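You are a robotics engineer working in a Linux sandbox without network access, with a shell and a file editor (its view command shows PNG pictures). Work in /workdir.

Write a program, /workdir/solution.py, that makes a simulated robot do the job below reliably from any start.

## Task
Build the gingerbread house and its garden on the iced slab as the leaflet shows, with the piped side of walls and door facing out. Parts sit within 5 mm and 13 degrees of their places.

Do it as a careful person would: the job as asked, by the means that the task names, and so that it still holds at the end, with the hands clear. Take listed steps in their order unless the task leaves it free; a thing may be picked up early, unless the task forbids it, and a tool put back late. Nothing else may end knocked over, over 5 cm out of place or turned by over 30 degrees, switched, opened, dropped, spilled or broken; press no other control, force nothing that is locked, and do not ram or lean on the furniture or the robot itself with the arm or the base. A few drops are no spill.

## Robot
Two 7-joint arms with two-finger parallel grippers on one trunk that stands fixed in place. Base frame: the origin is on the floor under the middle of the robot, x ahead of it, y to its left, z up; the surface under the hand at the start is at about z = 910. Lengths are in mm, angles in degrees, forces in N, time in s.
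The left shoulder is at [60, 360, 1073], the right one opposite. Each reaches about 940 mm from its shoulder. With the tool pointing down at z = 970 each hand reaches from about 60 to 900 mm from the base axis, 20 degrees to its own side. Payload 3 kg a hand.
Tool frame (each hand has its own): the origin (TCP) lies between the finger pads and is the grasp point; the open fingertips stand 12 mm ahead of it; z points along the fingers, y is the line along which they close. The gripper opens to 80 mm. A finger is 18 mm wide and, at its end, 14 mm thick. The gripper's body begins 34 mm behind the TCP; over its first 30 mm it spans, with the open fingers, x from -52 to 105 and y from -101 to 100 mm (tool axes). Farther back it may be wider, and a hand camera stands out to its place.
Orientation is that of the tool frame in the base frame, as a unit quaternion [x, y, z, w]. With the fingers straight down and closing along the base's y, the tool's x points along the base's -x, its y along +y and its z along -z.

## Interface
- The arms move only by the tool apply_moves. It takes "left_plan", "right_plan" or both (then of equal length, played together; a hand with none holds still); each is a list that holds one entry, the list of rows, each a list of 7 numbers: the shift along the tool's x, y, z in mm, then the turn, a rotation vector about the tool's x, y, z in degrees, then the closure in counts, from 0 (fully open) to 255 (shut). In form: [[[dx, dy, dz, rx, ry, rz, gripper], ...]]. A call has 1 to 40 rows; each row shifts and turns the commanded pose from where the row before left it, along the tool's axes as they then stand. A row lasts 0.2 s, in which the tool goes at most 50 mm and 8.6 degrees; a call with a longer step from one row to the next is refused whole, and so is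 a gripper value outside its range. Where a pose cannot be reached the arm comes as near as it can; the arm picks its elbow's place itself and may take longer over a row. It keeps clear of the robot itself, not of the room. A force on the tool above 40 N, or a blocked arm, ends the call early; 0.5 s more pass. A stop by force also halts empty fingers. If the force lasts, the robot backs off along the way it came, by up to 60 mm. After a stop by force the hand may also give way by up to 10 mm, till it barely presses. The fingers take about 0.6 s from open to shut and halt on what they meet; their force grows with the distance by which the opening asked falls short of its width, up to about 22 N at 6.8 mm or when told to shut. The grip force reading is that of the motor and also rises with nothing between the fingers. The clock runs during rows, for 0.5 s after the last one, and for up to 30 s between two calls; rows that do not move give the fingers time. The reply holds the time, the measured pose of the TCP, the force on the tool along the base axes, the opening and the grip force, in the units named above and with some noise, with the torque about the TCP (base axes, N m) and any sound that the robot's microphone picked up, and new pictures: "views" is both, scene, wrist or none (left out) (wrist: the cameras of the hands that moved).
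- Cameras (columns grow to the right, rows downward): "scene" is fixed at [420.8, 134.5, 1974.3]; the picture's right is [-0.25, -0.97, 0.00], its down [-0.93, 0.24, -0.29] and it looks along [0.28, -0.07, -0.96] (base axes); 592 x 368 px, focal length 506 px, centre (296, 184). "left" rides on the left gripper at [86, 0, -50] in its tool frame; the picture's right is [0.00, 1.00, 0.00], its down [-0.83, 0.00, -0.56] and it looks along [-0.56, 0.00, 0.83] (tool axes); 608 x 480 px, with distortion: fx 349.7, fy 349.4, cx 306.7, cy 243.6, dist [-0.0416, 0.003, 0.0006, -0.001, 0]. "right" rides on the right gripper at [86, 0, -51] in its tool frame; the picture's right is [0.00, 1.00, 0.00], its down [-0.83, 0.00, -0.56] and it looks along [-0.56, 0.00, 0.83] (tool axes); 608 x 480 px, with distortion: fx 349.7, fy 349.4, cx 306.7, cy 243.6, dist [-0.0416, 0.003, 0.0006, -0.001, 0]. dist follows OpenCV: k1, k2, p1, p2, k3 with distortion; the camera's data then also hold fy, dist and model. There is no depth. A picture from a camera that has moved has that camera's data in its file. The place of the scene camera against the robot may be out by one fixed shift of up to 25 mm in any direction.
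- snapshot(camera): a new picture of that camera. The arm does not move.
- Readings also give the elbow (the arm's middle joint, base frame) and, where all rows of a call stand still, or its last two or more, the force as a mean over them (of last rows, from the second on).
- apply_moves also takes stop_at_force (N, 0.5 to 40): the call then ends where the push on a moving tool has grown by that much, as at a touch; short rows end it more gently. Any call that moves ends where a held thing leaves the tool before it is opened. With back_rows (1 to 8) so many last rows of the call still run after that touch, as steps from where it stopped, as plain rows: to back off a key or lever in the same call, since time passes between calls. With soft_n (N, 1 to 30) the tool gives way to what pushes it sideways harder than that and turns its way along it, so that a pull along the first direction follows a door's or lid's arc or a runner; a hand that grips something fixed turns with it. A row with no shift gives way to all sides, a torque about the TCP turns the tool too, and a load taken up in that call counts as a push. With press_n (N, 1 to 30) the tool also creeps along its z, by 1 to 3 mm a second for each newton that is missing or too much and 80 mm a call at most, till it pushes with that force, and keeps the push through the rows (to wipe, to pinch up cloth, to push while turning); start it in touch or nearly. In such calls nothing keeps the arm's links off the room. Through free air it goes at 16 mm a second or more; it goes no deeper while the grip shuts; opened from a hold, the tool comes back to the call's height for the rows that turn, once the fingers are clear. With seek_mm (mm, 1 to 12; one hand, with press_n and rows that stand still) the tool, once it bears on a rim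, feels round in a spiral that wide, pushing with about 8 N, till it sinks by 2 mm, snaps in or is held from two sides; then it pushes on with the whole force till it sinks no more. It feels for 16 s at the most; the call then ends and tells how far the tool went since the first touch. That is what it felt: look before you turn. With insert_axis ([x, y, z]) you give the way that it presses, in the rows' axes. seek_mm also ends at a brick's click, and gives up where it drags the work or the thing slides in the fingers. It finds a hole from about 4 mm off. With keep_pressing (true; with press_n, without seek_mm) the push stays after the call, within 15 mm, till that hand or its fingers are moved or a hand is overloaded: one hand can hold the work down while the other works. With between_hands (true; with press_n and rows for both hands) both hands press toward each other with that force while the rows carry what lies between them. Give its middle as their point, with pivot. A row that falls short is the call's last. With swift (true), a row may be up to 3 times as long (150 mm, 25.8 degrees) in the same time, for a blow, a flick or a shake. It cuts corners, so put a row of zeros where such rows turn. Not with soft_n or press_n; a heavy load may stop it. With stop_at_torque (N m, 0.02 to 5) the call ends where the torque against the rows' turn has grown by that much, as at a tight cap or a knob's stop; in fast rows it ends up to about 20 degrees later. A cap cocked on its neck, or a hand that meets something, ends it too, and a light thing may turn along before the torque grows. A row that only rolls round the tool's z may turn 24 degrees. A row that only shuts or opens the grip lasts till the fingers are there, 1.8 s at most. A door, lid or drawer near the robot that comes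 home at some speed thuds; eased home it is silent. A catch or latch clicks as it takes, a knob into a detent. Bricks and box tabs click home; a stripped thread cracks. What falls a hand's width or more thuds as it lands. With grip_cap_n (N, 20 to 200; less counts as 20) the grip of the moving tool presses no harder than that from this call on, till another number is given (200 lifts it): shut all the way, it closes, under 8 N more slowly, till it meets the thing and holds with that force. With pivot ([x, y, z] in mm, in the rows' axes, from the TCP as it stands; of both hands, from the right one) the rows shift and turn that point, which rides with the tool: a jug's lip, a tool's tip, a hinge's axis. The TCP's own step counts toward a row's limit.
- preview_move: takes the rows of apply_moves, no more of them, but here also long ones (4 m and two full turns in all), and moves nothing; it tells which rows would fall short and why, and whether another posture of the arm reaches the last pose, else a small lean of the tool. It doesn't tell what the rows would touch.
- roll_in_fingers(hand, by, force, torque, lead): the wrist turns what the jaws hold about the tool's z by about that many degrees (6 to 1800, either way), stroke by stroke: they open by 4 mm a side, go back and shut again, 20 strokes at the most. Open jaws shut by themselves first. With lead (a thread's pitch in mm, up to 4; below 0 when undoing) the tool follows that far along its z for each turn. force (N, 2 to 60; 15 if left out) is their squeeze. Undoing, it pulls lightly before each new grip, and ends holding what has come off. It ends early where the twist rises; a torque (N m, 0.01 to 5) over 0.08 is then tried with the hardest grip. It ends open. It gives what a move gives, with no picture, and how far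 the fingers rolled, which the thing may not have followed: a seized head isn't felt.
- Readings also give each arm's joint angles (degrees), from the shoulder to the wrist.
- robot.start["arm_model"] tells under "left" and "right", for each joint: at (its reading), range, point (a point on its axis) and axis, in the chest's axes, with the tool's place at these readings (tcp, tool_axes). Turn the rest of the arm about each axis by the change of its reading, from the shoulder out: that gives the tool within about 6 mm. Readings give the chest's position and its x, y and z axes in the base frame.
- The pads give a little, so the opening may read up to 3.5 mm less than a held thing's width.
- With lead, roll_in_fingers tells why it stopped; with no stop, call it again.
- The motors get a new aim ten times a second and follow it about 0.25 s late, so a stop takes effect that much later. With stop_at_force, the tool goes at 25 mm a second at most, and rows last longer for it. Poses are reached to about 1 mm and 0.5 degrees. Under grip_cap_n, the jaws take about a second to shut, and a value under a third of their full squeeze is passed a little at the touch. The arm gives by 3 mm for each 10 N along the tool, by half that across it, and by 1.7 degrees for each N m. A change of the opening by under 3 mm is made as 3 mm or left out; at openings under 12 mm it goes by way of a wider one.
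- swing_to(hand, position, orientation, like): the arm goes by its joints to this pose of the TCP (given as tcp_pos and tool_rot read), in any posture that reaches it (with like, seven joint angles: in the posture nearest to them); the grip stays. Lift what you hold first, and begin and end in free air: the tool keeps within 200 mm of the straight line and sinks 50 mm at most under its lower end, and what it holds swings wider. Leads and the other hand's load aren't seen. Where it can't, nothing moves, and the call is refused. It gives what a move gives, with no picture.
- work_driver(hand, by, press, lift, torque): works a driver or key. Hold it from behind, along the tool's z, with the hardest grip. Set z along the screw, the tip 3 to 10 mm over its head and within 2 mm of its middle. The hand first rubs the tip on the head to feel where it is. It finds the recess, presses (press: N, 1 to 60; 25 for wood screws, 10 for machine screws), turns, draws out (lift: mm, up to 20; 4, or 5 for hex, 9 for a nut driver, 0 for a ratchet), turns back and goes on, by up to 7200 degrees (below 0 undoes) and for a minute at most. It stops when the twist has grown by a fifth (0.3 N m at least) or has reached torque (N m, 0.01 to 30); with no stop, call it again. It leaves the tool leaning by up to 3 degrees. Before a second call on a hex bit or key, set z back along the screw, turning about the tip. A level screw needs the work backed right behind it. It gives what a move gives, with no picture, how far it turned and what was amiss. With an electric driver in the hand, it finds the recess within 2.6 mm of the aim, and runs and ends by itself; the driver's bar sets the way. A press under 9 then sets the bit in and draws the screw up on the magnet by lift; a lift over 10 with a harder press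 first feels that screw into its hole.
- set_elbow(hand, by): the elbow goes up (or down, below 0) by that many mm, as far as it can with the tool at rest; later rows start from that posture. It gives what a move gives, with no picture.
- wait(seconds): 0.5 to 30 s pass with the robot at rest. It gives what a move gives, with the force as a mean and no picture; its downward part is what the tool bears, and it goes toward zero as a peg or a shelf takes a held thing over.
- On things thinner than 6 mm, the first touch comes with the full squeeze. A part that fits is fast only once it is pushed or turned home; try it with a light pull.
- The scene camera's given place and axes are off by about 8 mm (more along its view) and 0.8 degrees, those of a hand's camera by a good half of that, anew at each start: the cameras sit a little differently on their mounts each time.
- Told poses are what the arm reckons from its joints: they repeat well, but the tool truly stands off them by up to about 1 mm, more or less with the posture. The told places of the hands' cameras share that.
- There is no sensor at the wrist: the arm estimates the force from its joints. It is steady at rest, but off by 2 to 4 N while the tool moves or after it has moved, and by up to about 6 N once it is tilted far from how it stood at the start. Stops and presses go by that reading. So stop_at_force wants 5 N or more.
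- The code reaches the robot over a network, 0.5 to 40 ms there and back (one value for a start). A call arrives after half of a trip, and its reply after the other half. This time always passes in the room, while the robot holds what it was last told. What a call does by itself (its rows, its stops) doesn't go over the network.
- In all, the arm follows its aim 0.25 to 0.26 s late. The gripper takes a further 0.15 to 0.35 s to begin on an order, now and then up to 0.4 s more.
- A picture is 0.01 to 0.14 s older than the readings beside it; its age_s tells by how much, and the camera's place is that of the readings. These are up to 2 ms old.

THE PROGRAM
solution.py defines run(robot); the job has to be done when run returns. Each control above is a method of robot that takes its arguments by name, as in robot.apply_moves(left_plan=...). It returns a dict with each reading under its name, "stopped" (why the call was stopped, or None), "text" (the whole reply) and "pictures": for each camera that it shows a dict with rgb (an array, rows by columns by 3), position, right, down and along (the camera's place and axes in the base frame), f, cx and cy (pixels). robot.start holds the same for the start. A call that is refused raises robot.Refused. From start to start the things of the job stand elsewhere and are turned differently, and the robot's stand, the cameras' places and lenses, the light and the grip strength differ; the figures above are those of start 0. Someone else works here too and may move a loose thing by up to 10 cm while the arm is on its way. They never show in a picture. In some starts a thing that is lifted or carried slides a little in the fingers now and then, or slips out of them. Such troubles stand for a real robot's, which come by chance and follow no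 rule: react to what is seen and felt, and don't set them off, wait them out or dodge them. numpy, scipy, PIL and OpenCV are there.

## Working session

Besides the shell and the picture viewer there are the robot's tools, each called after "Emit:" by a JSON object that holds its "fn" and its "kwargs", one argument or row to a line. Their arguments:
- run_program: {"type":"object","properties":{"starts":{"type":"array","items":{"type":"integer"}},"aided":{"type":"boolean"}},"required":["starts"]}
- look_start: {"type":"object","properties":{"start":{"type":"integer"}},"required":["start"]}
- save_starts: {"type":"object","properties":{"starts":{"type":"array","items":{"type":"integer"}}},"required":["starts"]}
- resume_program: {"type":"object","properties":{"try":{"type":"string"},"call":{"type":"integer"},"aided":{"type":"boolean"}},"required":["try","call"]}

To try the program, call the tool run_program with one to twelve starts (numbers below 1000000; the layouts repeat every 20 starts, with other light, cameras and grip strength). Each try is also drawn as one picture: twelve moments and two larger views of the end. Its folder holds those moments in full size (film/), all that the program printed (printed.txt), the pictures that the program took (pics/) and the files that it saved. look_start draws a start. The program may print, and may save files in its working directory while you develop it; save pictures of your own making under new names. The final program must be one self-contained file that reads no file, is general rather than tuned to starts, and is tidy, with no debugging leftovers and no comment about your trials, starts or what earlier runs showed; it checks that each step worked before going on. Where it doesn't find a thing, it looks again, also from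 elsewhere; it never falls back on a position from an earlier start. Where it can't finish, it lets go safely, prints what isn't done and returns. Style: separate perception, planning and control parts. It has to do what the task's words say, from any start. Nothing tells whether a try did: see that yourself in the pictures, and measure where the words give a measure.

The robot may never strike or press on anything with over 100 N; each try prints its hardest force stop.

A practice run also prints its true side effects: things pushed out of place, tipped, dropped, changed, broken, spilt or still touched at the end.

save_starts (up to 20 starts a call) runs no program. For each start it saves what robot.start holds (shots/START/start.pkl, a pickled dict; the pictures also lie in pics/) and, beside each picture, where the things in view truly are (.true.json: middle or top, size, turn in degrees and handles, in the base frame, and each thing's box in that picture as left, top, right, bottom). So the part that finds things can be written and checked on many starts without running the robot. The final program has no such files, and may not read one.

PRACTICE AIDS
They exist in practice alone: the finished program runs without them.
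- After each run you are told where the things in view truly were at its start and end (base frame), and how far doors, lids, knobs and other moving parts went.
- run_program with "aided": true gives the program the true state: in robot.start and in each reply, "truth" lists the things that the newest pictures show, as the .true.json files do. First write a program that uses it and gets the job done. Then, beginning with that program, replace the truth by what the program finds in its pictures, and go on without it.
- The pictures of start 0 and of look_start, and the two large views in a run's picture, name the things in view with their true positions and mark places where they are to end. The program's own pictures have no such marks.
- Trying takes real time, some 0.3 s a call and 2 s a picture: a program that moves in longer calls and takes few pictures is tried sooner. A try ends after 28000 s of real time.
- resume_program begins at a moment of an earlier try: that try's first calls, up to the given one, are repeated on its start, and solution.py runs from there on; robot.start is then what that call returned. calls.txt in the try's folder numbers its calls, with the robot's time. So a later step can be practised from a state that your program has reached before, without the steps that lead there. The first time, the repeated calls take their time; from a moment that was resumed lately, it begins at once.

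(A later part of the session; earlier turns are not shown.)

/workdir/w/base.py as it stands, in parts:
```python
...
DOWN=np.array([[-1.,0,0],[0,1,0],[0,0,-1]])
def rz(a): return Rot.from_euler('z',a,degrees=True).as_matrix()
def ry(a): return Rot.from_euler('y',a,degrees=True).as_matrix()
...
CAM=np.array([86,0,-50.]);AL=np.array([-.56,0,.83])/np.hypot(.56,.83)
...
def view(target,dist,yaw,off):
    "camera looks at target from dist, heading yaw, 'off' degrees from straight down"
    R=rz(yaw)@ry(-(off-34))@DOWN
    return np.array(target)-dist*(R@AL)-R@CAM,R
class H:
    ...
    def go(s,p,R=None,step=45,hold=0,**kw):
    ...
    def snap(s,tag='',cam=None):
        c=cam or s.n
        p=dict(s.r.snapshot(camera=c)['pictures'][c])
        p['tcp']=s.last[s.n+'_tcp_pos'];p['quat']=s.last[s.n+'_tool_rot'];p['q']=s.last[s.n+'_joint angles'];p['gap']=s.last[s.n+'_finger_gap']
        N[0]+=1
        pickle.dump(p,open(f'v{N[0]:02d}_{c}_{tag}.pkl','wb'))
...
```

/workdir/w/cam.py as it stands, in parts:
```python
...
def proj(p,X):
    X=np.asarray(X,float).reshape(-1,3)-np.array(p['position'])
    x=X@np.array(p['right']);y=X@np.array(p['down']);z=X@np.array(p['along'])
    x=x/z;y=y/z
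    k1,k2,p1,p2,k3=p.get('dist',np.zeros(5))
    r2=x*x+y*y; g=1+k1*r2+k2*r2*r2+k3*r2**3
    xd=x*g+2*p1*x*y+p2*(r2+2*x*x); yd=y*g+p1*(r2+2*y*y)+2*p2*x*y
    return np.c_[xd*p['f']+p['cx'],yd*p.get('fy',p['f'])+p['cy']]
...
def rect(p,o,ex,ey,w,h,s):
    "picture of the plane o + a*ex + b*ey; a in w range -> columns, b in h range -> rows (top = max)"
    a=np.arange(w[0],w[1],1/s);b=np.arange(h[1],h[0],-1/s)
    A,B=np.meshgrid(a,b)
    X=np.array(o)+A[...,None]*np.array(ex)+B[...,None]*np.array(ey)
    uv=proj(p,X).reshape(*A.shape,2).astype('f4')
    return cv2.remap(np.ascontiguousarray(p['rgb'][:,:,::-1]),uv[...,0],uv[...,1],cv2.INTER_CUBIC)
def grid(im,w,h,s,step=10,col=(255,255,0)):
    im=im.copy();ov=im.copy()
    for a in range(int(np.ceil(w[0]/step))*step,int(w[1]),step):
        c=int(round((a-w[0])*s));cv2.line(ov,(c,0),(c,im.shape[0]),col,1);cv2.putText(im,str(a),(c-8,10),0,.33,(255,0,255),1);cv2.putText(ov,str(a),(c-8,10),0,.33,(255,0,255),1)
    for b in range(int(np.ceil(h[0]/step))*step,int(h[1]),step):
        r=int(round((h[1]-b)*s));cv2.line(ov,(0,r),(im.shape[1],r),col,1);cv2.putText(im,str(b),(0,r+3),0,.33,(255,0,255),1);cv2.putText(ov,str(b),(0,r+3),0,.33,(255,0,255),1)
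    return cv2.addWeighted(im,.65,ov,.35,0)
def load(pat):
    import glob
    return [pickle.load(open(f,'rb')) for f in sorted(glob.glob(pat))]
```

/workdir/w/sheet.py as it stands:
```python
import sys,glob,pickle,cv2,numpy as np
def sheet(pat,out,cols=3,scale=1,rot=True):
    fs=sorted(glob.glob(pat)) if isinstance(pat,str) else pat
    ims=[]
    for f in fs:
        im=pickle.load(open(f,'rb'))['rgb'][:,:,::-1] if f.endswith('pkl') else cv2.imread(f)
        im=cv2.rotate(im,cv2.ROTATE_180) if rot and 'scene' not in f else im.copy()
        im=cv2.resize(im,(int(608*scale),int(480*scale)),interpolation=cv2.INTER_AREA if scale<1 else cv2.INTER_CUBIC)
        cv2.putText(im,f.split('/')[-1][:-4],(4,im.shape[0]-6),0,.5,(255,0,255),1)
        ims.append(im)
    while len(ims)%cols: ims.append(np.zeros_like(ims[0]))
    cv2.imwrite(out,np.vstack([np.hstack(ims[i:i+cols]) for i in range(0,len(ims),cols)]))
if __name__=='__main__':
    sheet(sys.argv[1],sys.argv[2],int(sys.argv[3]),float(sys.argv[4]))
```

View /workdir/w/a.png

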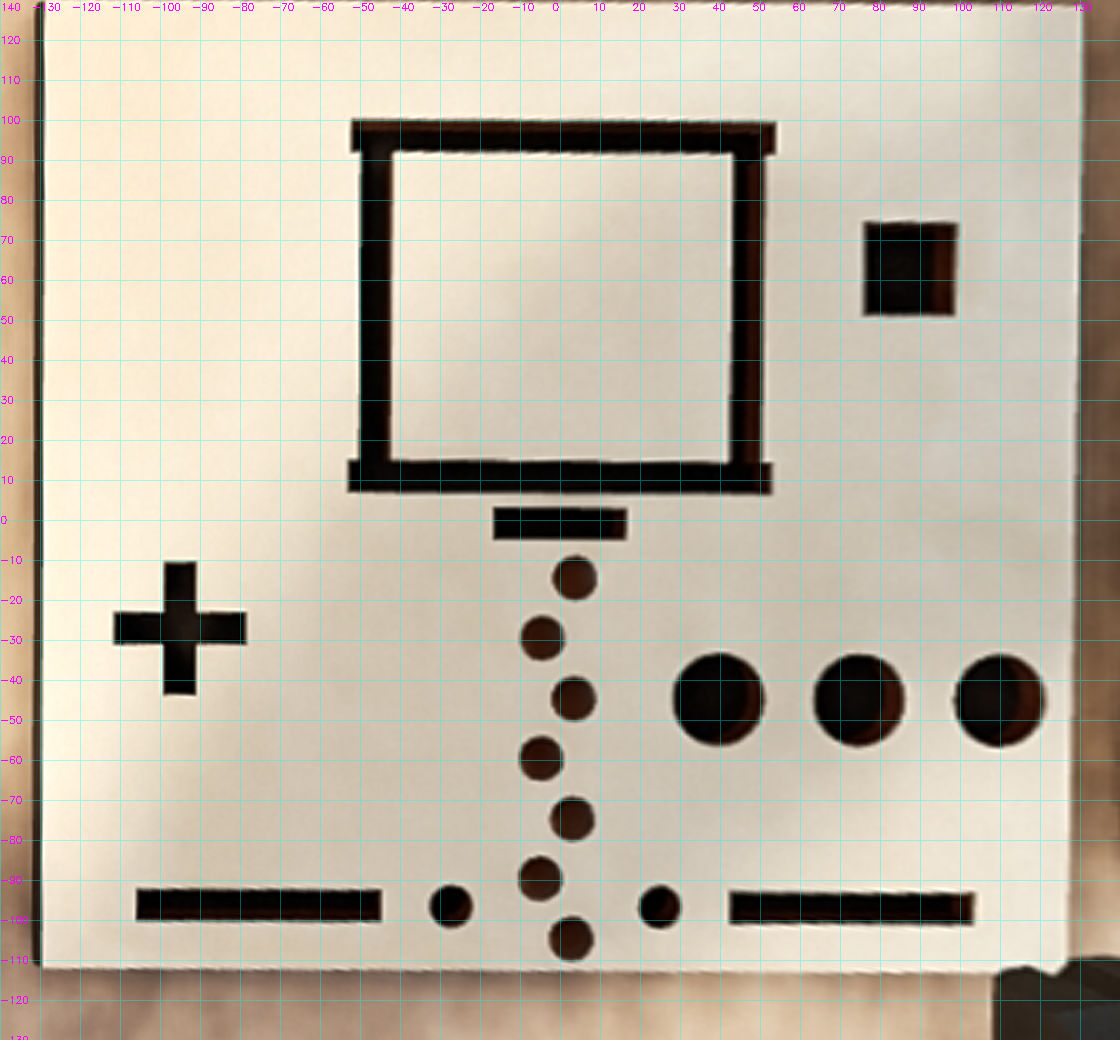

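```bash
cd /workdir/w; cat > ba.py <<'E'
from cam import *
from scipy.spatial.transform import Rotation as Rot
from scipy.optimize import least_squares
from scipy.ndimage import map_coordinates
np.set_printoptions(precision=2,suppress=True,linewidth=170)
G0=dict(gf=2.,gb=87.,gw=8.4,gl=106,sy=47,sw=8.4,dx=-10,dl=34,dw=8.4,cx=54,cy=-87,cw=24,tx=-36,ty=95,tl=33.5,tw=8.4,gx=-54,g1=-40,g2=-75,g3=-110,gr=11.7,px=-105,py=26,pr=5.7,fx=-105,fy=74,fl=61.5,fw=8.4,d0=-23,ds=-15,dy=4,dr=5.7,dz=0.)
def model(g):
    P=[];T=[];Nn=[];tag=[]
    def seg(a,b,n,t,m=1.5):
        a=np.array(a,float);b=np.array(b,float);d=(b-a)/np.linalg.norm(b-a)
        for u in np.linspace(0,1,n):
            P.append([*(a+d*m+(b-a-2*d*m)*u),0]);Nn.append([-d[1],d[0],0]);tag.append(t)
    def box(x,y,lx,ly,nx,ny,t):
        c=[(x-lx/2,y-ly/2),(x+lx/2,y-ly/2),(x+lx/2,y+ly/2),(x-lx/2,y+ly/2)]
        for i in range(4): seg(c[i],c[(i+1)%4],ny if i%2 else nx,t)
    def circ(x,y,r,n,t,z=0):
        for a in np.arange(n)*2*np.pi/n:
            P.append([x+r*np.cos(a),y+r*np.sin(a),z]);Nn.append([-np.cos(a),-np.sin(a),0]);tag.append(t)
    f,b,w,l=g['gf'],g['gb'],g['gw']/2,g['gl']/2;si,so=g['sy']-g['sw']/2,g['sy']+g['sw']/2
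    seg((f-w,l),(f-w,-l),20,'g');seg((b+w,-l),(b+w,l),20,'g');seg((f+w,-si),(f+w,si),16,'g');seg((b-w,si),(b-w,-si),16,'g')
    for x in (f,b): seg((x-w,-l),(x+w,-l),3,'ge',2.5);seg((x+w,l),(x-w,l),3,'ge',2.5)
    seg((f+w,-so),(b-w,-so),14,'s',4);seg((b-w,so),(f+w,so),14,'s',4);seg((b-w,-si),(f+w,-si),14,'s');seg((f+w,si),(b-w,si),14,'s')
    box(g['dx'],0,g['dw'],g['dl'],3,8,'d');box(g['cx'],g['cy'],g['cw'],g['cw'],6,6,'c')
    for s in (1,-1):
        box(g['fx'],s*g['fy'],g['fw'],g['fl'],3,12,'f');circ(g['px'],s*g['py'],g['pr'],12,'p')
    for k in range(4):
        R=np.linalg.matrix_power(np.array([[0,-1],[1,0]]),k);c=np.array([g['tx'],g['ty']]);w=g['tw']/2;l=g['tl']/2
        for a,b_ in (((w,-w),(l,-w)),((l,-w),(l,w)),((l,w),(w,w))): seg(c+R@a,c+R@b_,3,'t',2.5)
    for k in ('g1','g2','g3'): circ(g['gx'],g[k],g['gr'],20,'h')
    for i in range(7): circ(g['d0']+g['ds']*i,g['dy']*(-1)**(i+1),g['dr'],10,'dot',g['dz'])
    return np.array(P),np.array(Nn),np.array(tag)
def camR(p): 
    R=np.array([p['right'],p['down'],p['along']]).T;u,_,v=np.linalg.svd(R);return u@v
def moved(p,x,k=None):
    R=camR(p);q=dict(p);q['position']=p['position']+R@x[:3];R=R@Rot.from_rotvec(np.radians(x[3:6])).as_matrix()
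    q['right'],q['down'],q['along']=R.T
    if k is not None: q['f']=p['f']+k[0];q['fy']=p['fy']+k[0];q['cx']=p['cx']+k[1];q['cy']=p['cy']+k[2];q['dist']=p['dist']+[k[3]*.01,0,0,0,0]
    return q
def world(s,P): return P@Rot.from_euler('z',s[3],degrees=True).as_matrix().T+s[:3]
def measure(p,X,Nw,rng):
    g=p.setdefault('gray',cv2.GaussianBlur(p['rgb'].astype('f4').mean(2),(0,0),.6))
    T=np.c_[-Nw[:,1],Nw[:,0],Nw[:,2]]
    uv=proj(p,X);t=proj(p,X+T*.1)-uv;n=np.c_[-t[:,1],t[:,0]];n/=np.linalg.norm(n,axis=1)[:,None]
    n*=np.sign(((proj(p,X+Nw*.1)-uv)*n).sum(1))[:,None]
    s=np.arange(-rng-1,rng+1.01,.25);Q=uv[:,None]+s[None,:,None]*n[:,None]
    I=map_coordinates(g,[Q[...,1],Q[...,0]],order=1);d=I[:,:-4]-I[:,4:];d=cv2.GaussianBlur(d,(9,1),1.5)
    j=(d*np.exp(-.3*(s[2:-2]/rng)**2)).argmax(1).clip(1,d.shape[1]-2);i=np.arange(len(j));a,b,c=d[i,j-1],d[i,j],d[i,j+1]
    off=s[2:-2][j]+.25*np.clip(.5*(a-c)/np.minimum(a-2*b+c,-1e-6),-1,1)
    ok=(b>25)&(uv[:,0]>4)&(uv[:,0]<603)&(uv[:,1]>4)&(uv[:,1]<475)&~((uv[:,1]>330)&((uv[:,0]<185)|(uv[:,0]>420)))
    return uv+n*off[:,None],n,ok
if __name__=='__main__':
    V=[(0,p) for p in load('../runs/005_start19/v*_left_slab*.pkl')]+[(1,p) for p in load('../runs/005_start19/v*_right_slab*.pkl')]
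    keys=[k for k in G0 if k not in('gf',)];nk=len(keys)
    x=np.r_[666+9-2+2,-61,928,0,np.zeros(12),np.zeros(8),0,[G0[k] for k in keys],np.zeros(6*len(V))]
    def unpack(x):
        g=dict(G0);g.update(zip(keys,x[25:25+nk]));return x[:4],x[4:16].reshape(2,6),x[16:24].reshape(2,4),x[24],g,x[25+nk:].reshape(-1,6)
    def cams(x):
        s,he,k,b,g,dv=unpack(x);return [moved(moved(p,he[h]),d,k[h]) for (h,p),d in zip(V,dv)]
    for it,rng in enumerate((9,6,4,2.5,2,2)):
        s,he,k,b,g,dv=unpack(x);P,Nn,tag=model(g);C=cams(x)
        M=[measure(c,world(s,P),world(np.r_[0,0,0,s[3]],Nn),rng) for c in C]
        def f(x):
            s,he,k,b,g,dv=unpack(x);P,Nn,tag=model(g);X=world(s,P)
            r=[(((proj(c,X)-m)*n).sum(1)+b)[ok] for c,(m,n,ok) in zip(cams(x),M)]
            f.r=r;r=np.concatenate(r);sc=1 if it<2 else .3
            r=np.sign(r)*np.sqrt(np.log1p((r/sc)**2))
            return np.r_[r,3*(dv/[.5,.5,.5,.06,.06,.06]).ravel(),k.ravel()*(100 if it<4 else .3),(x[25:25+nk]-[G0[k] for k in keys])*(30 if it<2 else .1),b*(100 if it<2 else 1)]
        x=least_squares(f,x,max_nfev=6,x_scale=1).x;f(x)
        s,he,k,b,g,dv=unpack(x)
        print(it,s,he.ravel(),k.ravel(),round(b,2),'med',np.median(abs(np.concatenate(f.r))).round(3))
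    print({k:round(float(v),2) for k,v in g.items()});print(dv.std(0),abs(dv).max(0))
    pickle.dump((s,he,k,g),open('ba19.pkl','wb'))
    for h in (0,1):
        m=[np.r_[(Rt:=Rot.from_quat(p['quat']).as_matrix()).T@(p['position']-p['tcp']),Rot.from_matrix(Rt.T@camR(p)).as_euler('xyz',degrees=True)] for hh,p in V if hh==h]
        print(np.mean(m,0),np.std(m,0))
E
time python3 ba.py
```

```text
0 [667.93 -60.47 927.84  -0.05] [-3.7  -1.05  0.34 -0.13 -0.57 -0.39  0.21  0.29 -1.17 -0.06  0.03  0.57] [ 0.  0. -0.  0.  0. -0. -0.  0.] 0.1 med 0.439
1 [667.48 -60.45 927.89  -0.19] [-3.84 -1.15  0.92 -0.14 -0.63 -0.32 -0.9   0.56  0.06 -0.04  0.27  0.72] [-0.  0.  0.  0. -0. -0.  0.  0.] 0.13 med 0.286
2 [667.58 -60.42 928.3   -0.21] [-3.71 -0.47  1.62 -0.05 -0.65 -0.37 -1.7   1.25  1.04  0.07  0.44  0.7 ] [ 0. -0. -0.  0.  0. -0. -0. -0.] 0.5 med 0.115
3 [667.58 -60.42 928.31  -0.21] [-3.72 -0.47  1.61 -0.05 -0.65 -0.37 -1.69  1.25  1.03  0.07  0.44  0.7 ] [ 0. -0. -0.  0.  0. -0. -0. -0.] 0.49 med 0.118
4 [667.55 -60.42 928.2   -0.2 ] [-3.82 -0.62  1.5  -0.05 -0.69 -0.38 -1.85  1.08  1.19 -0.    0.38  0.69] [ 0.7  -0.41 -0.17  0.04  0.62 -0.58  0.29 -0.57] 0.5 med 0.115
5 [667.55 -60.42 928.2   -0.2 ] [-3.82 -0.62  1.5  -0.05 -0.69 -0.38 -1.85  1.08  1.21  0.    0.38  0.69] [ 0.7  -0.41 -0.18  0.04  0.6  -0.6   0.27 -0.58] 0.5 med 0.115
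{'gf': 2.0, 'gb': 86.03, 'gw': 8.52, 'gl': 105.52, 'sy': 45.99, 'sw': 8.49, 'dx': -9.48, 'dl': 33.57, 'dw': 8.57, 'cx': 53.97, 'cy': -85.99, 'cw': 23.49, 'tx': -35.97, 'ty': 93.99, 'tl': 33.52, 'tw': 8.53, 'gx': -53.0, 'g1': -39.99, 'g2': -74.98, 'g3': -109.99, 'gr': 11.74, 'px': -104.99, 'py': 25.99, 'pr': 5.59, 'fx': -105.0, 'fy': 74.0, 'fl': 61.53, 'fw': 8.51, 'd0': -23.0, 'ds': -15.0, 'dy': 3.99, 'dr': 5.83, 'dz': 0.05}
[0.27 0.24 0.22 0.01 0.02 0.01] [0.5  0.57 0.49 0.03 0.05 0.02]
[ 86.07  -0.07 -51.06 -34.21   0.03  89.96] [0.21 0.17 0.08 0.05 0.06 0.05]
[ 86.03   0.15 -50.89 -34.25   0.    89.99] [0.19 0.21 0.19 0.04 0.02 0.05]
real	0m46.241s
user	0m52.283s
sys	0m0.657s
```

```bash
cd /workdir/w; python3 sheet.py '../runs/005_start19/v*_rb.pkl' a.png 3 1
```

```text
(no output)
```

View /workdir/w/a.png

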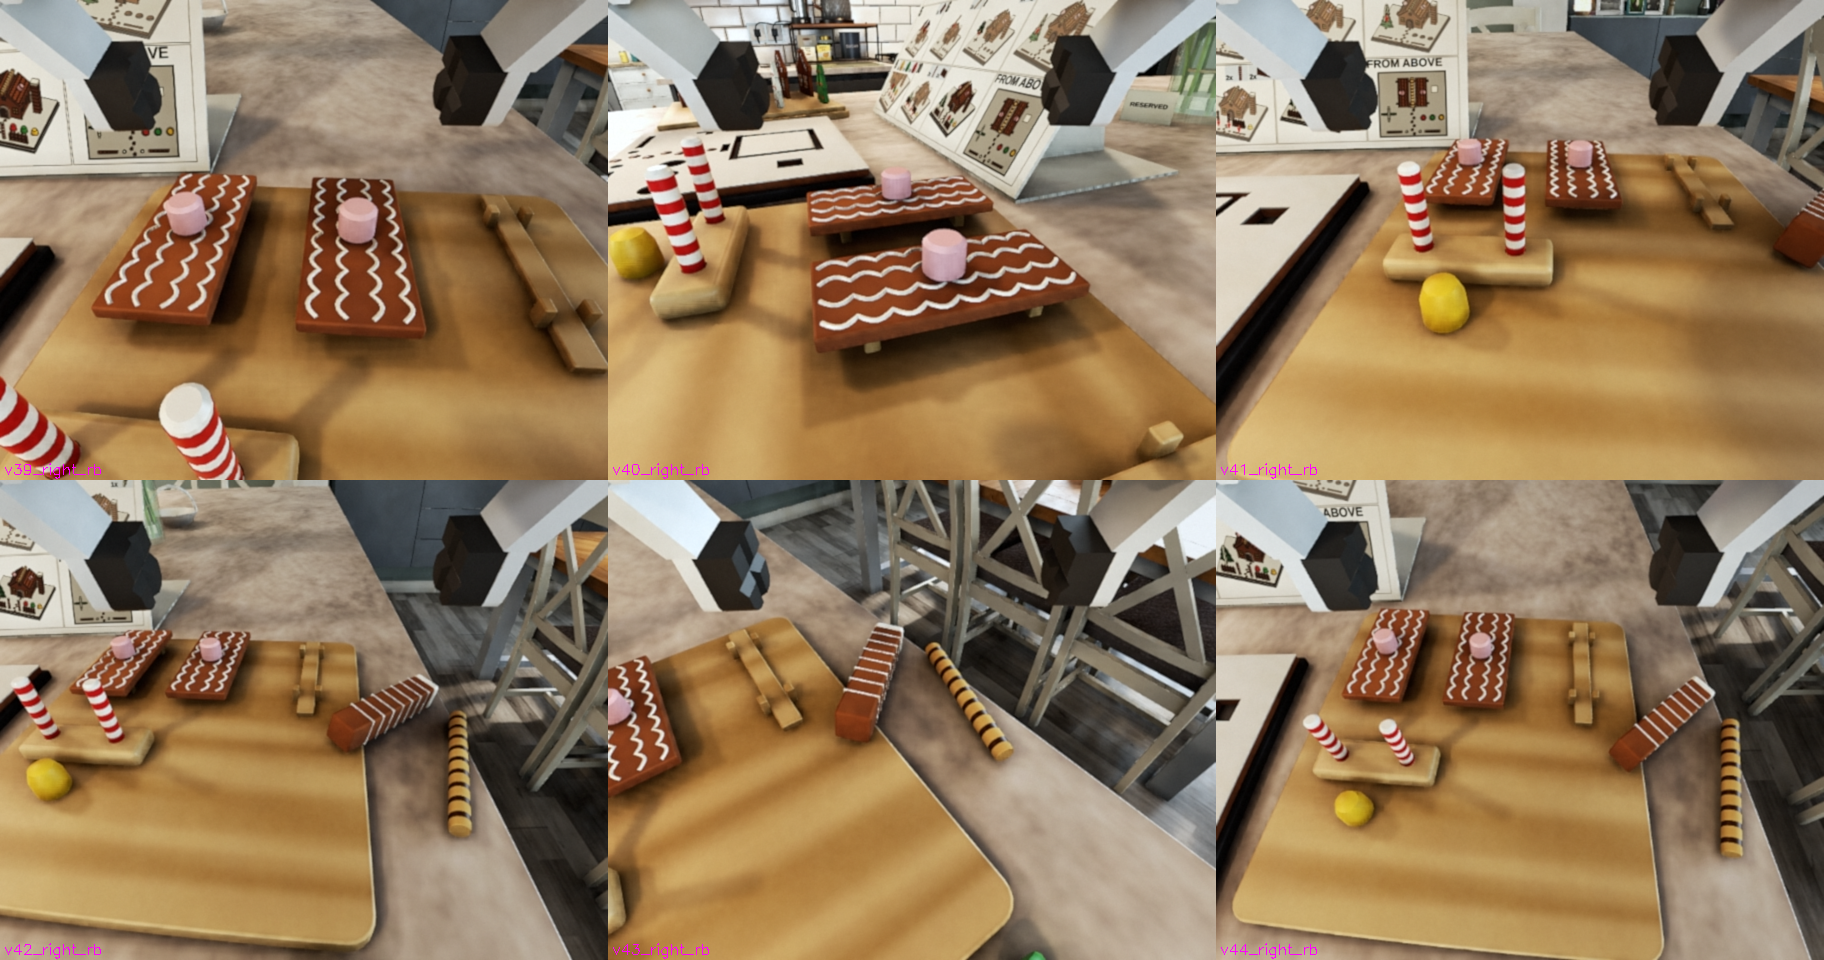

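```bash
cd /workdir; cat w/base.py > solution.py; cat >> solution.py <<'E'
def run(robot):
    L=H(robot,'left');Rr=H(robot,'right')
    Rr.go([450,-300,1200],DOWN)
    # left hand photographed by the right camera
    T=np.array([450,20,1130.])
    for k,(yaw,g) in enumerate(((0,0),(90,0),(90,200),(-90,255))):
        L.g=g;L.go(T,rz(yaw)@DOWN,hold=4)
        pickle.dump({a:b for a,b in L.last.items() if a!='pictures'},open(f'hand{k}.pkl','wb'))
        p,R=view(T+[0,0,70],300,90,75);Rr.go(p,R,hold=2);Rr.snap('hand')
        if k in(1,2):
            p,R=view(T+[0,0,15],190,90,75);Rr.go(p,R,hold=2);Rr.snap('hand')
            p,R=view(T+[0,0,70],300,90,75);Rr.go(p,R,hold=2)
    Rr.go([450,-300,1200],DOWN)
    L.go(T,DOWN);L.snap('shut')
    L.verbose=True
    # push the slab from the front
    L.go([490,-61,1000],DOWN);L.go([520,-61,927],DOWN,hold=3)
    for i in range(9): L.go(L.p+[3,0,0],step=1,hold=3)
    L.go([500,-61,927]);L.go([500,-61,1100]);L.snap('pushed')
    L.go([490,290,1100]);L.go([500,290,927],hold=3)
    for i in range(12):
        r=L.go(L.p+[3,0,0],step=1,hold=3)
        if abs(r['left_wrist_force'][0])>18: break
    L.go([490,290,927]);L.go([450,350,1200])
    Rr.g=0
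    Rr.go([600,-150,1200],rz(90)@DOWN);Rr.go([650,-150,1200],rz(180)@DOWN)
    for t in ([930,-150,1000],[930,-20,1000],[990,-150,1090],[990,-20,1090]):
        R=rz(12)@ry(-85)@rz(180)@DOWN
        p=np.array(t)-200*(R@AL)-R@CAM
        if Rr.go(p,R,hold=2): Rr.snap('leaf')
    Rr.go([650,-150,1200],rz(180)@DOWN)
E
```

```text
(no output)
```

Emit:
{"fn": "run_program", "kwargs": {
  "starts": [19]
}}

```text
start 19: the program ran to its end; ended at 101 s after 63 calls; force stops 0; side effects: none; picture: runs/006_start19/film.png
truly, at the start (base frame, mm): iced cake slab middle [666.0, -61.0, 919.0], turned -90.0 degrees; plain gable wall middle [782.0, 317.0, 968.0], turned -83.0 degrees; star gable wall middle [737.0, 312.0, 968.0], turned -83.0 degrees; gingerbread side wall middle [693.0, 306.0, 950.0], turned -83.0 degrees; gingerbread roof panel middle [780.0, -284.0, 944.0], turned -95.0 degrees; gingerbread fence middle [603.0, 295.0, 941.0], turned -83.0 degrees; peppermint stick middle [673.0, -270.0, 953.0], turned -95.0 degrees; gingerbread side wall middle [648.0, 301.0, 950.0], turned -83.0 degrees; gingerbread roof panel middle [773.0, -369.0, 944.0], turned -95.0 degrees; gingerbread fence middle [559.0, 290.0, 941.0], turned -83.0 degrees; peppermint stick middle [669.0, -320.0, 953.0], turned -95.0 degrees; wafer roll middle [658.0, -562.0, 916.0], turned -108.0 degrees; chocolate door middle [650.0, 165.0, 947.0], turned -83.0 degrees; gingerbread chimney middle [658.0, -450.0, 977.0], turned -95.0 degrees; green tree biscuit middle [799.0, 183.0, 956.0], turned -83.0 degrees; white tree biscuit middle [724.0, 174.0, 961.0], turned -83.0 degrees
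truly, at the end (base frame, mm): iced cake slab middle [677.0, -61.0, 919.0], turned -90.0 degrees; plain gable wall middle [804.0, 310.0, 968.0], turned -85.0 degrees; star gable wall middle [759.0, 306.0, 968.0], turned -85.0 degrees; gingerbread side wall middle [715.0, 302.0, 950.0], turned -85.0 degrees; gingerbread roof panel middle [780.0, -284.0, 944.0], turned -95.0 degrees; gingerbread fence middle [625.0, 294.0, 941.0], turned -85.0 degrees; peppermint stick middle [673.0, -270.0, 953.0], turned -95.0 degrees; gingerbread side wall middle [670.0, 298.0, 950.0], turned -85.0 degrees; gingerbread roof panel middle [773.0, -369.0, 944.0], turned -95.0 degrees; gingerbread fence middle [580.0, 290.0, 941.0], turned -85.0 degrees; peppermint stick middle [669.0, -320.0, 953.0], turned -95.0 degrees; wafer roll middle [658.0, -562.0, 916.0], turned -108.0 degrees; chocolate door middle [667.0, 163.0, 947.0], turned -85.0 degrees; gingerbread chimney middle [658.0, -450.0, 977.0], turned -95.0 degrees; green tree biscuit middle [816.0, 176.0, 956.0], turned -85.0 degrees; white tree biscuit middle [741.0, 169.0, 961.0], turned -85.0 degrees
] q [-25.8, -4.4, 35.2, 146.9, 4.4, 36.7, 5.7] F [0.7, -0.7, -0.7] 0.0
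left [503. 290. 927.] err [ 0.8 -0.3  0. ] [-0.11  0.   -0.11] reach [365.62   8.98] q [-25.9, -3.7, 35.2, 146.3, 3.7, 36.7, 6.2] F [-0.4, 0.0, -1.6] 0.0
left [506. 290. 927.] err [0.4 0.  0.3] [-0.11  0.   -0.11] reach [368.54   8.92] q [-26.0, -3.2, 35.2, 145.8, 3.2, 36.8, 6.4] F [0.1, 0.0, -1.3] 0.0
left [509. 290. 927.] err [ 0.6 -0.1  0.1] [-0.11  0.   -0.11] reach [371.47   8.86] q [-26.1, -2.6, 35.1, 145.2, 2.6, 36.9, 6.8] F [-0.2, 0.0, -1.5] 0.0
left [512. 290. 927.] err [1.2 0.1 0.5] [-0.11  0.   -0.11] reach [374.39   8.8 ] q [-26.2, -2.0, 35.1, 144.6, 2.1, 37.0, 7.1] F [-0.5, 0.5, -1.4] 0.0
left [515. 290. 927.] err [0.1 0.1 0.7] [-0.11  0.   -0.11] reach [377.32   8.75] q [-26.2, -1.7, 35.0, 144.2, 1.7, 37.2, 7.4] F [-3.0, -0.3, -0.2] 0.0
left [518. 290. 927.] err [0.6 0.1 0.2] [-0.11  0.    0.  ] reach [380.24   8.69] q [-26.3, -1.0, 35.0, 143.6, 1.1, 37.3, 7.9] F [-1.8, 0.7, 0.5] 0.0
left [521. 290. 927.] err [0.4 0.5 0.6] [-0.11  0.    0.  ] reach [383.17   8.63] q [-26.3, -0.5, 34.9, 143.1, 0.6, 37.4, 8.1] F [-2.7, 1.0, 0.6] 0.0
left [524. 290. 927.] err [ 0.4 -0.2  0.6] [-0.11  0.   -0.23] reach [386.1    8.58] q [-26.3, 0.0, 34.9, 142.5, 0.1, 37.4, 8.4] F [-3.3, -2.1, 1.7] 0.0
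left [527. 290. 927.] err [ 0.6 -0.3  0.3] [-0.11  0.   -0.11] reach [389.03   8.52] q [-26.3, 0.7, 34.8, 141.9, -0.5, 37.6, 8.7] F [-1.9, -2.4, -1.5] 0.0
left [530. 290. 927.] err [0.1 0.5 0.4] [-0.11  0.11  0.  ] reach [391.96   8.47] q [-26.3, 1.1, 34.7, 141.4, -0.8, 37.8, 9.0] F [-3.6, 0.0, -1.2] 0.0
left [533. 290. 927.] err [ 0.6 -0.3  0. ] [-0.11  0.   -0.11] reach [394.89   8.42] q [-26.3, 1.7, 34.6, 140.8, -1.5, 37.8, 9.4] F [-1.9, 1.2, -1.4] 0.0
left [536. 290. 927.] err [-0.4  0.   0.2] [0.   0.11 0.  ] reach [397.82   8.37] q [-26.3, 2.1, 34.5, 140.3, -1.8, 38.1, 9.6] F [-4.6, 0.6, 0.0] 0.0
left [490. 290. 927.] err [0.7 0.1 0. ] [-0.11 -0.23 -0.11] reach [352.97   9.25] q [-24.8, -6.1, 34.6, 148.8, 6.0, 36.1, 4.7] F [-0.1, -0.3, -1.8] 0.0
left [ 450.  350. 1200.] err [0.4 0.1 0.6] [-0.23 -0.23 -0.11] reach [450.37   1.47] q [-25.9, -33.3, 21.0, 129.5, 11.6, 82.1, -9.8] F [0.1, -1.4, -1.2] 0.0
ERR right [ 819.37 -173.51 1035.85] [-11.    2.3   9.5] None ['t: 93.0', 'right hand out of reach, approached as far as the arm can: row 11 (row 11: joint 5 at its end (1 is at the shoulder); short by 15.0 mm and 5.0 degrees)', "right joints allow a turn about the tool's z of: [210.0, -150.0]"]
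```

```bash
cd /workdir/w; head -14 ../runs/006_start19/printed.txt | cut -c1-190; python3 sheet.py '../runs/006_start19/v*_hand.pkl' a.png 3 1; python3 - <<'E'
from sheet import *
sheet('../runs/006_start19/v*_leaf.pkl','b.png',2,1.5,rot=False)
E
```

```text
left [ 490.  -61. 1000.] err [-0.8 -0.3  0. ] [ 0.    0.11 -0.11] reach [530.97  44.39] q [-2.9, 20.4, 51.3, 111.4, -18.8, 57.1, 57.0] F [0.9, 0.0, -0.1] 0.0
left [520. -61. 927.] err [ 0.2 -0.4  0. ] [-0.11  0.   -0.11] reach [539.03  42.47] q [1.1, 30.9, 45.5, 109.0, -27.8, 51.6, 60.1] F [0.9, -0.5, -0.6] 0.0
left [523. -61. 927.] err [-0.5 -0.2  0.2] [-0.11  0.   -0.11] reach [541.24  42.28] q [1.1, 31.1, 45.3, 108.5, -27.8, 51.8, 59.9] F [0.1, -0.5, -0.4] 0.0
left [526. -61. 927.] err [ 0.3 -0.3  0.3] [-0.11  0.   -0.11] reach [543.44  42.1 ] q [1.3, 31.5, 45.1, 107.9, -27.9, 52.1, 59.7] F [0.8, 0.4, -1.1] 0.0
left [529. -61. 927.] err [ 0.4 -0.3  0.2] [-0.11  0.   -0.11] reach [545.66  41.91] q [1.4, 31.9, 44.9, 107.3, -28.0, 52.4, 59.5] F [0.0, 1.3, -1.6] 0.0
left [532. -61. 927.] err [-0.2  0.1  0.3] [-0.11  0.   -0.11] reach [547.88  41.73] q [1.5, 32.1, 44.7, 106.9, -28.0, 52.5, 59.3] F [0.1, 0.4, -0.9] 0.0
left [535. -61. 927.] err [-1.2 -0.5  0.3] [-0.11  0.11 -0.23] reach [550.11  41.55] q [1.7, 32.4, 44.6, 106.3, -28.1, 52.8, 59.1] F [-3.5, -0.1, 0.3] 0.0
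left [538. -61. 927.] err [-2.5 -1.1  0.3] [ 0.    0.23 -0.23] reach [552.34  41.37] q [1.9, 32.7, 44.4, 105.8, -28.1, 53.2, 58.9] F [-7.7, 0.2, 0.9] 0.0
left [541. -61. 927.] err [-3.1 -1.   0.6] [-0.11  0.23 -0.34] reach [554.58  41.19] q [2.0, 33.0, 44.3, 105.4, -28.1, 53.3, 58.7] F [-8.7, -1.0, 1.0] 0.0
left [544. -61. 927.] err [-3.2 -1.6  0.7] [ 0.    0.11 -0.23] reach [556.83  41.02] q [2.2, 33.3, 44.0, 104.7, -28.2, 53.5, 58.6] F [-8.6, 1.2, 1.6] 0.0
left [547. -61. 927.] err [-2.7 -1.3  0.2] [-0.11  0.11 -0.23] reach [559.08  40.84] q [2.3, 33.7, 43.8, 104.1, -28.3, 53.8, 58.4] F [-6.0, -0.2, 0.2] 0.0
left [500. -61. 927.] err [-0.4  0.8  0.2] [-0.11 -0.23 -0.11] reach [524.53  43.74] q [-0.2, 28.6, 47.2, 112.8, -27.4, 50.0, 61.5] F [1.6, -0.8, -2.0] 0.0
left [ 500.  -61. 1100.] err [-0.9 -0.5  0.3] [-0.11 -0.11 -0.11] reach [571.11  43.74] q [-7.1, 15.7, 56.3, 101.9, -13.9, 69.6, 53.0] F [-0.1, -1.6, -1.7] 0.0
left [ 490.  290. 1100.] err [ 0.6  0.1 -0.1] [-0.34 -0.11 -0.23] reach [419.07   9.25] q [-24.0, -24.0, 30.0, 135.8, 13.3, 65.8, -1.9] F [-0.3, -1.7, -1.0] 0.0
```

View /workdir/w/a.png

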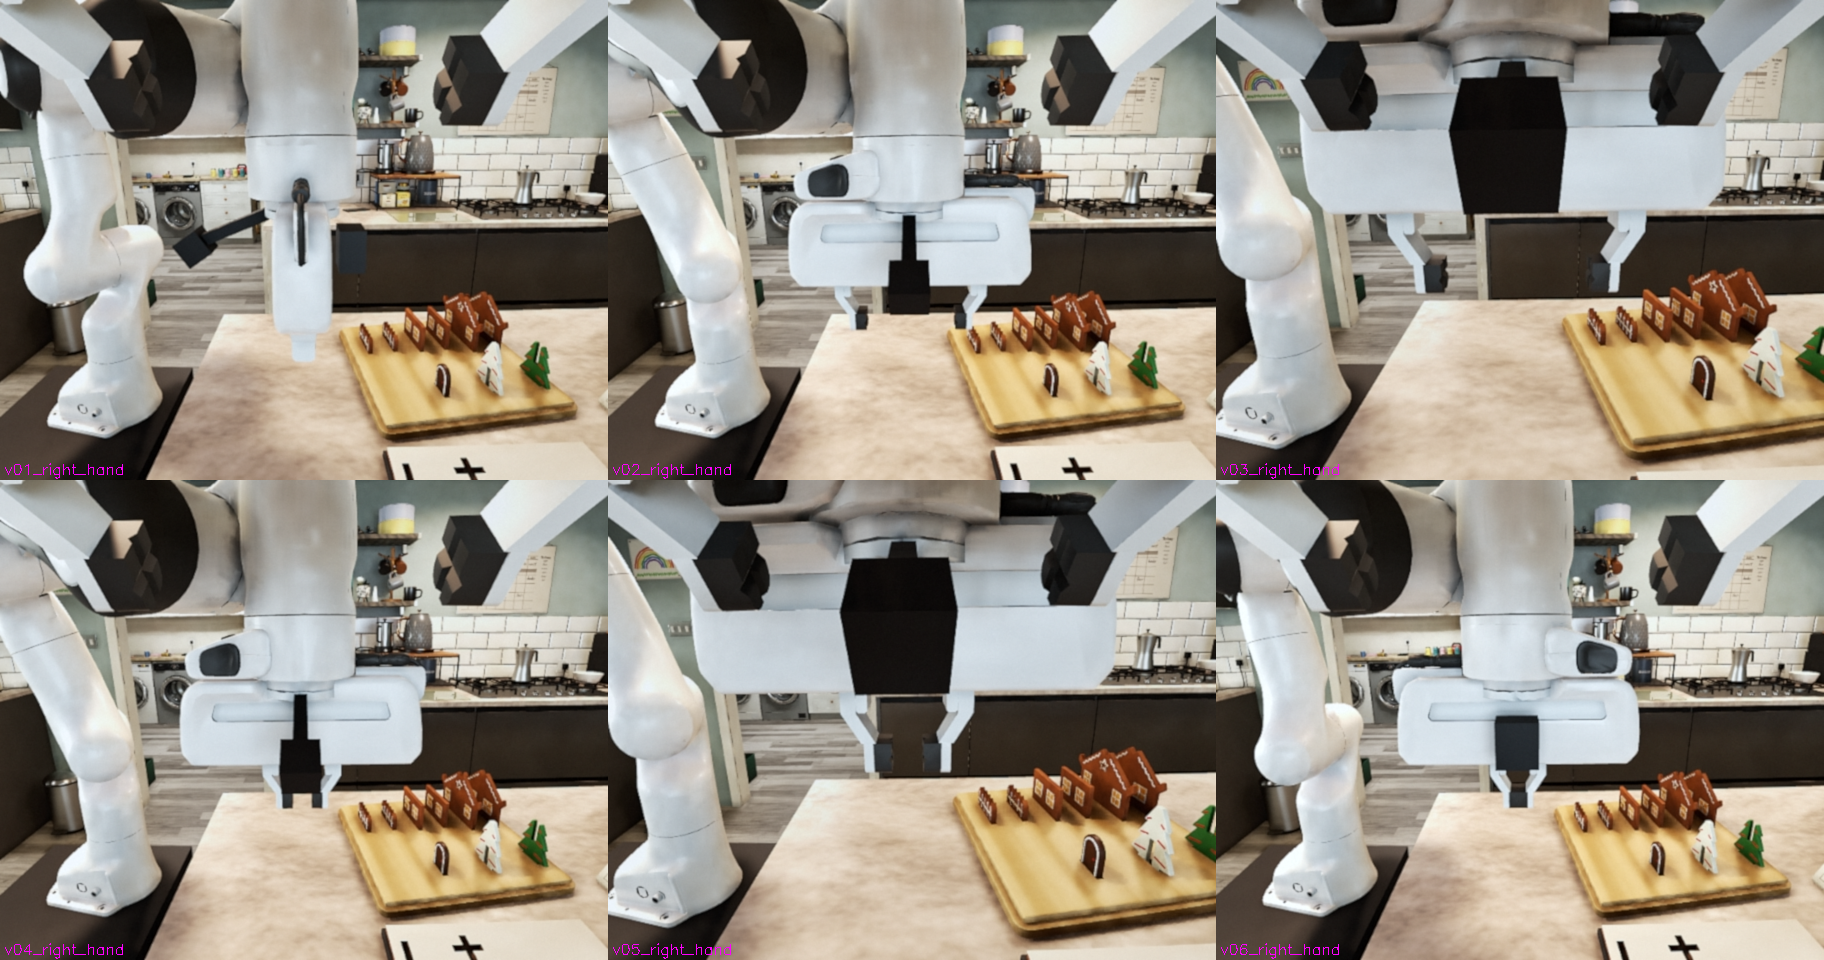

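View /workdir/w/b.png

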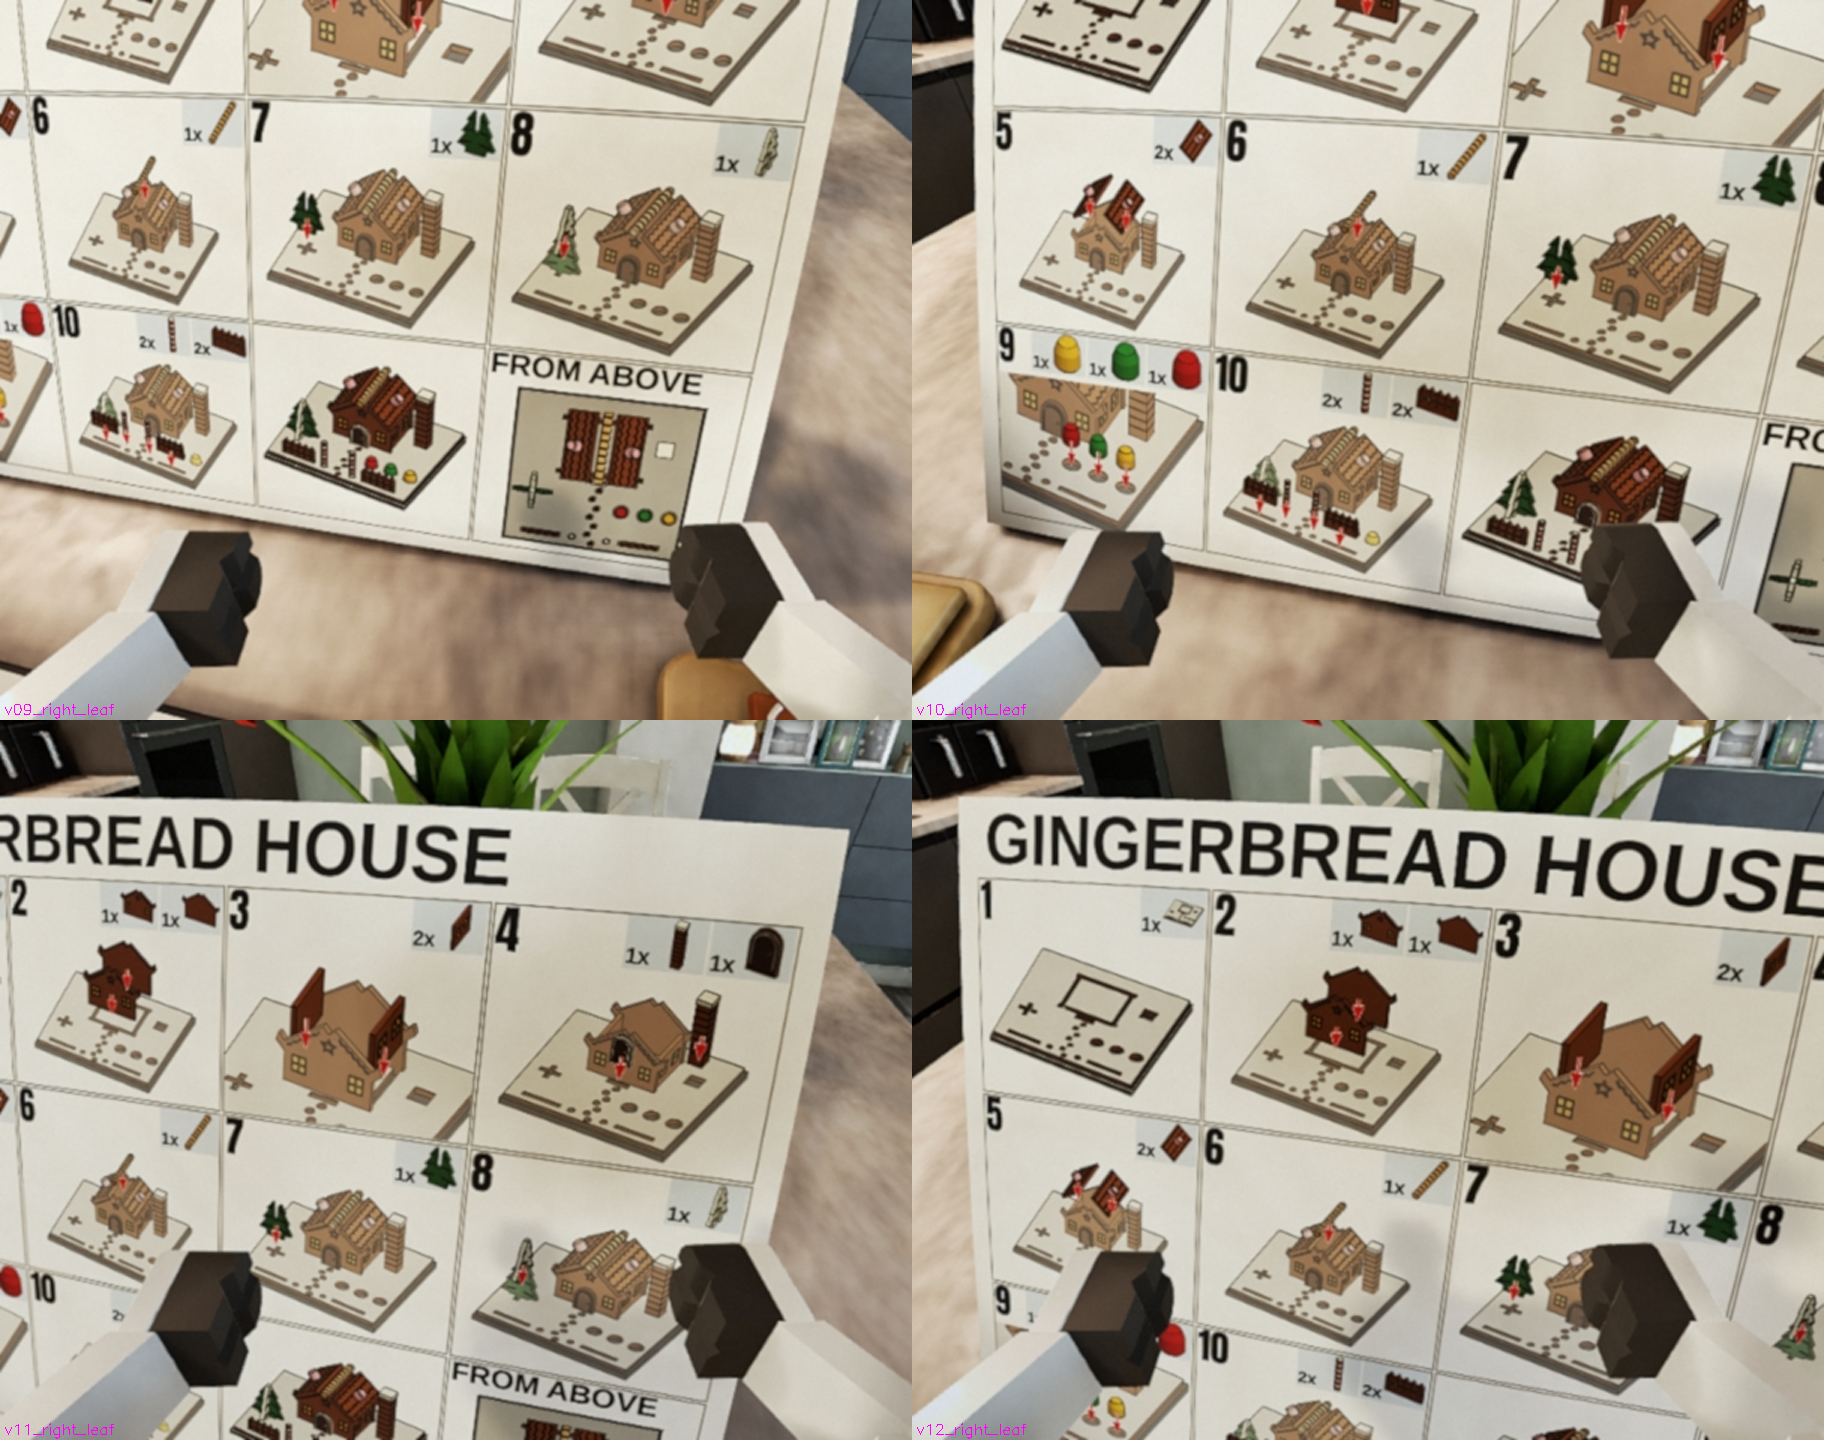

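```bash
cd /workdir/w; python3 - <<'E'
from ba import *
s,he,k,g=pickle.load(open('ba19.pkl','rb'))
P=[moved(p,he[1]) for p in load('../runs/006_start19/v*_hand.pkl')]
Hd=[pickle.load(open(f'../runs/006_start19/hand{i}.pkl','rb')) for i in range(4)]
print([h['left_finger_gap'] for h in Hd])
w=(-70,120);h=(-20,130)
a=grid(rect(P[0],Hd[0]['left_tcp_pos']-np.array([0,16,0]),[-1,0,0],[0,0,1],w,h,4),w,h,4)
w=(-110,110);
b=grid(rect(P[4],Hd[2]['left_tcp_pos']-np.array([0,10,0]),[1,0,0],[0,0,1],w,h,4),w,h,4)
top=np.hstack([a,b])
P=[moved(p,he[0]) for p in load('../runs/005_start19/v*_lb.pkl')]
f=rz=Rot.from_euler('z',7,degrees=True).as_matrix();f=rz[:,0];l=rz[:,1]
def face(p,c,w,h,s=5): return grid(rect(p,np.array([*c,922])-3.5*f,-l,[0,0,1],w,h,s),w,h,s)
h=(-2,100)
r=[face(P[3],(782,317),(-70,70),h),face(P[4],(799,183),(-35,35),h),face(P[5],(724,174),(-35,35),h),face(P[6],(650,165),(-24,24),h)]
r2=[face(P[3],(737,312),(-70,70),h),face(P[1],(648,301),(-45,45),h),face(P[0],(559,290),(-49,49),h)]
cv2.imwrite('a.png',np.vstack([top,np.hstack(r),np.hstack(r2)]))
E
```

```text
[79.9, 79.9, 17.1, 0.0]
```

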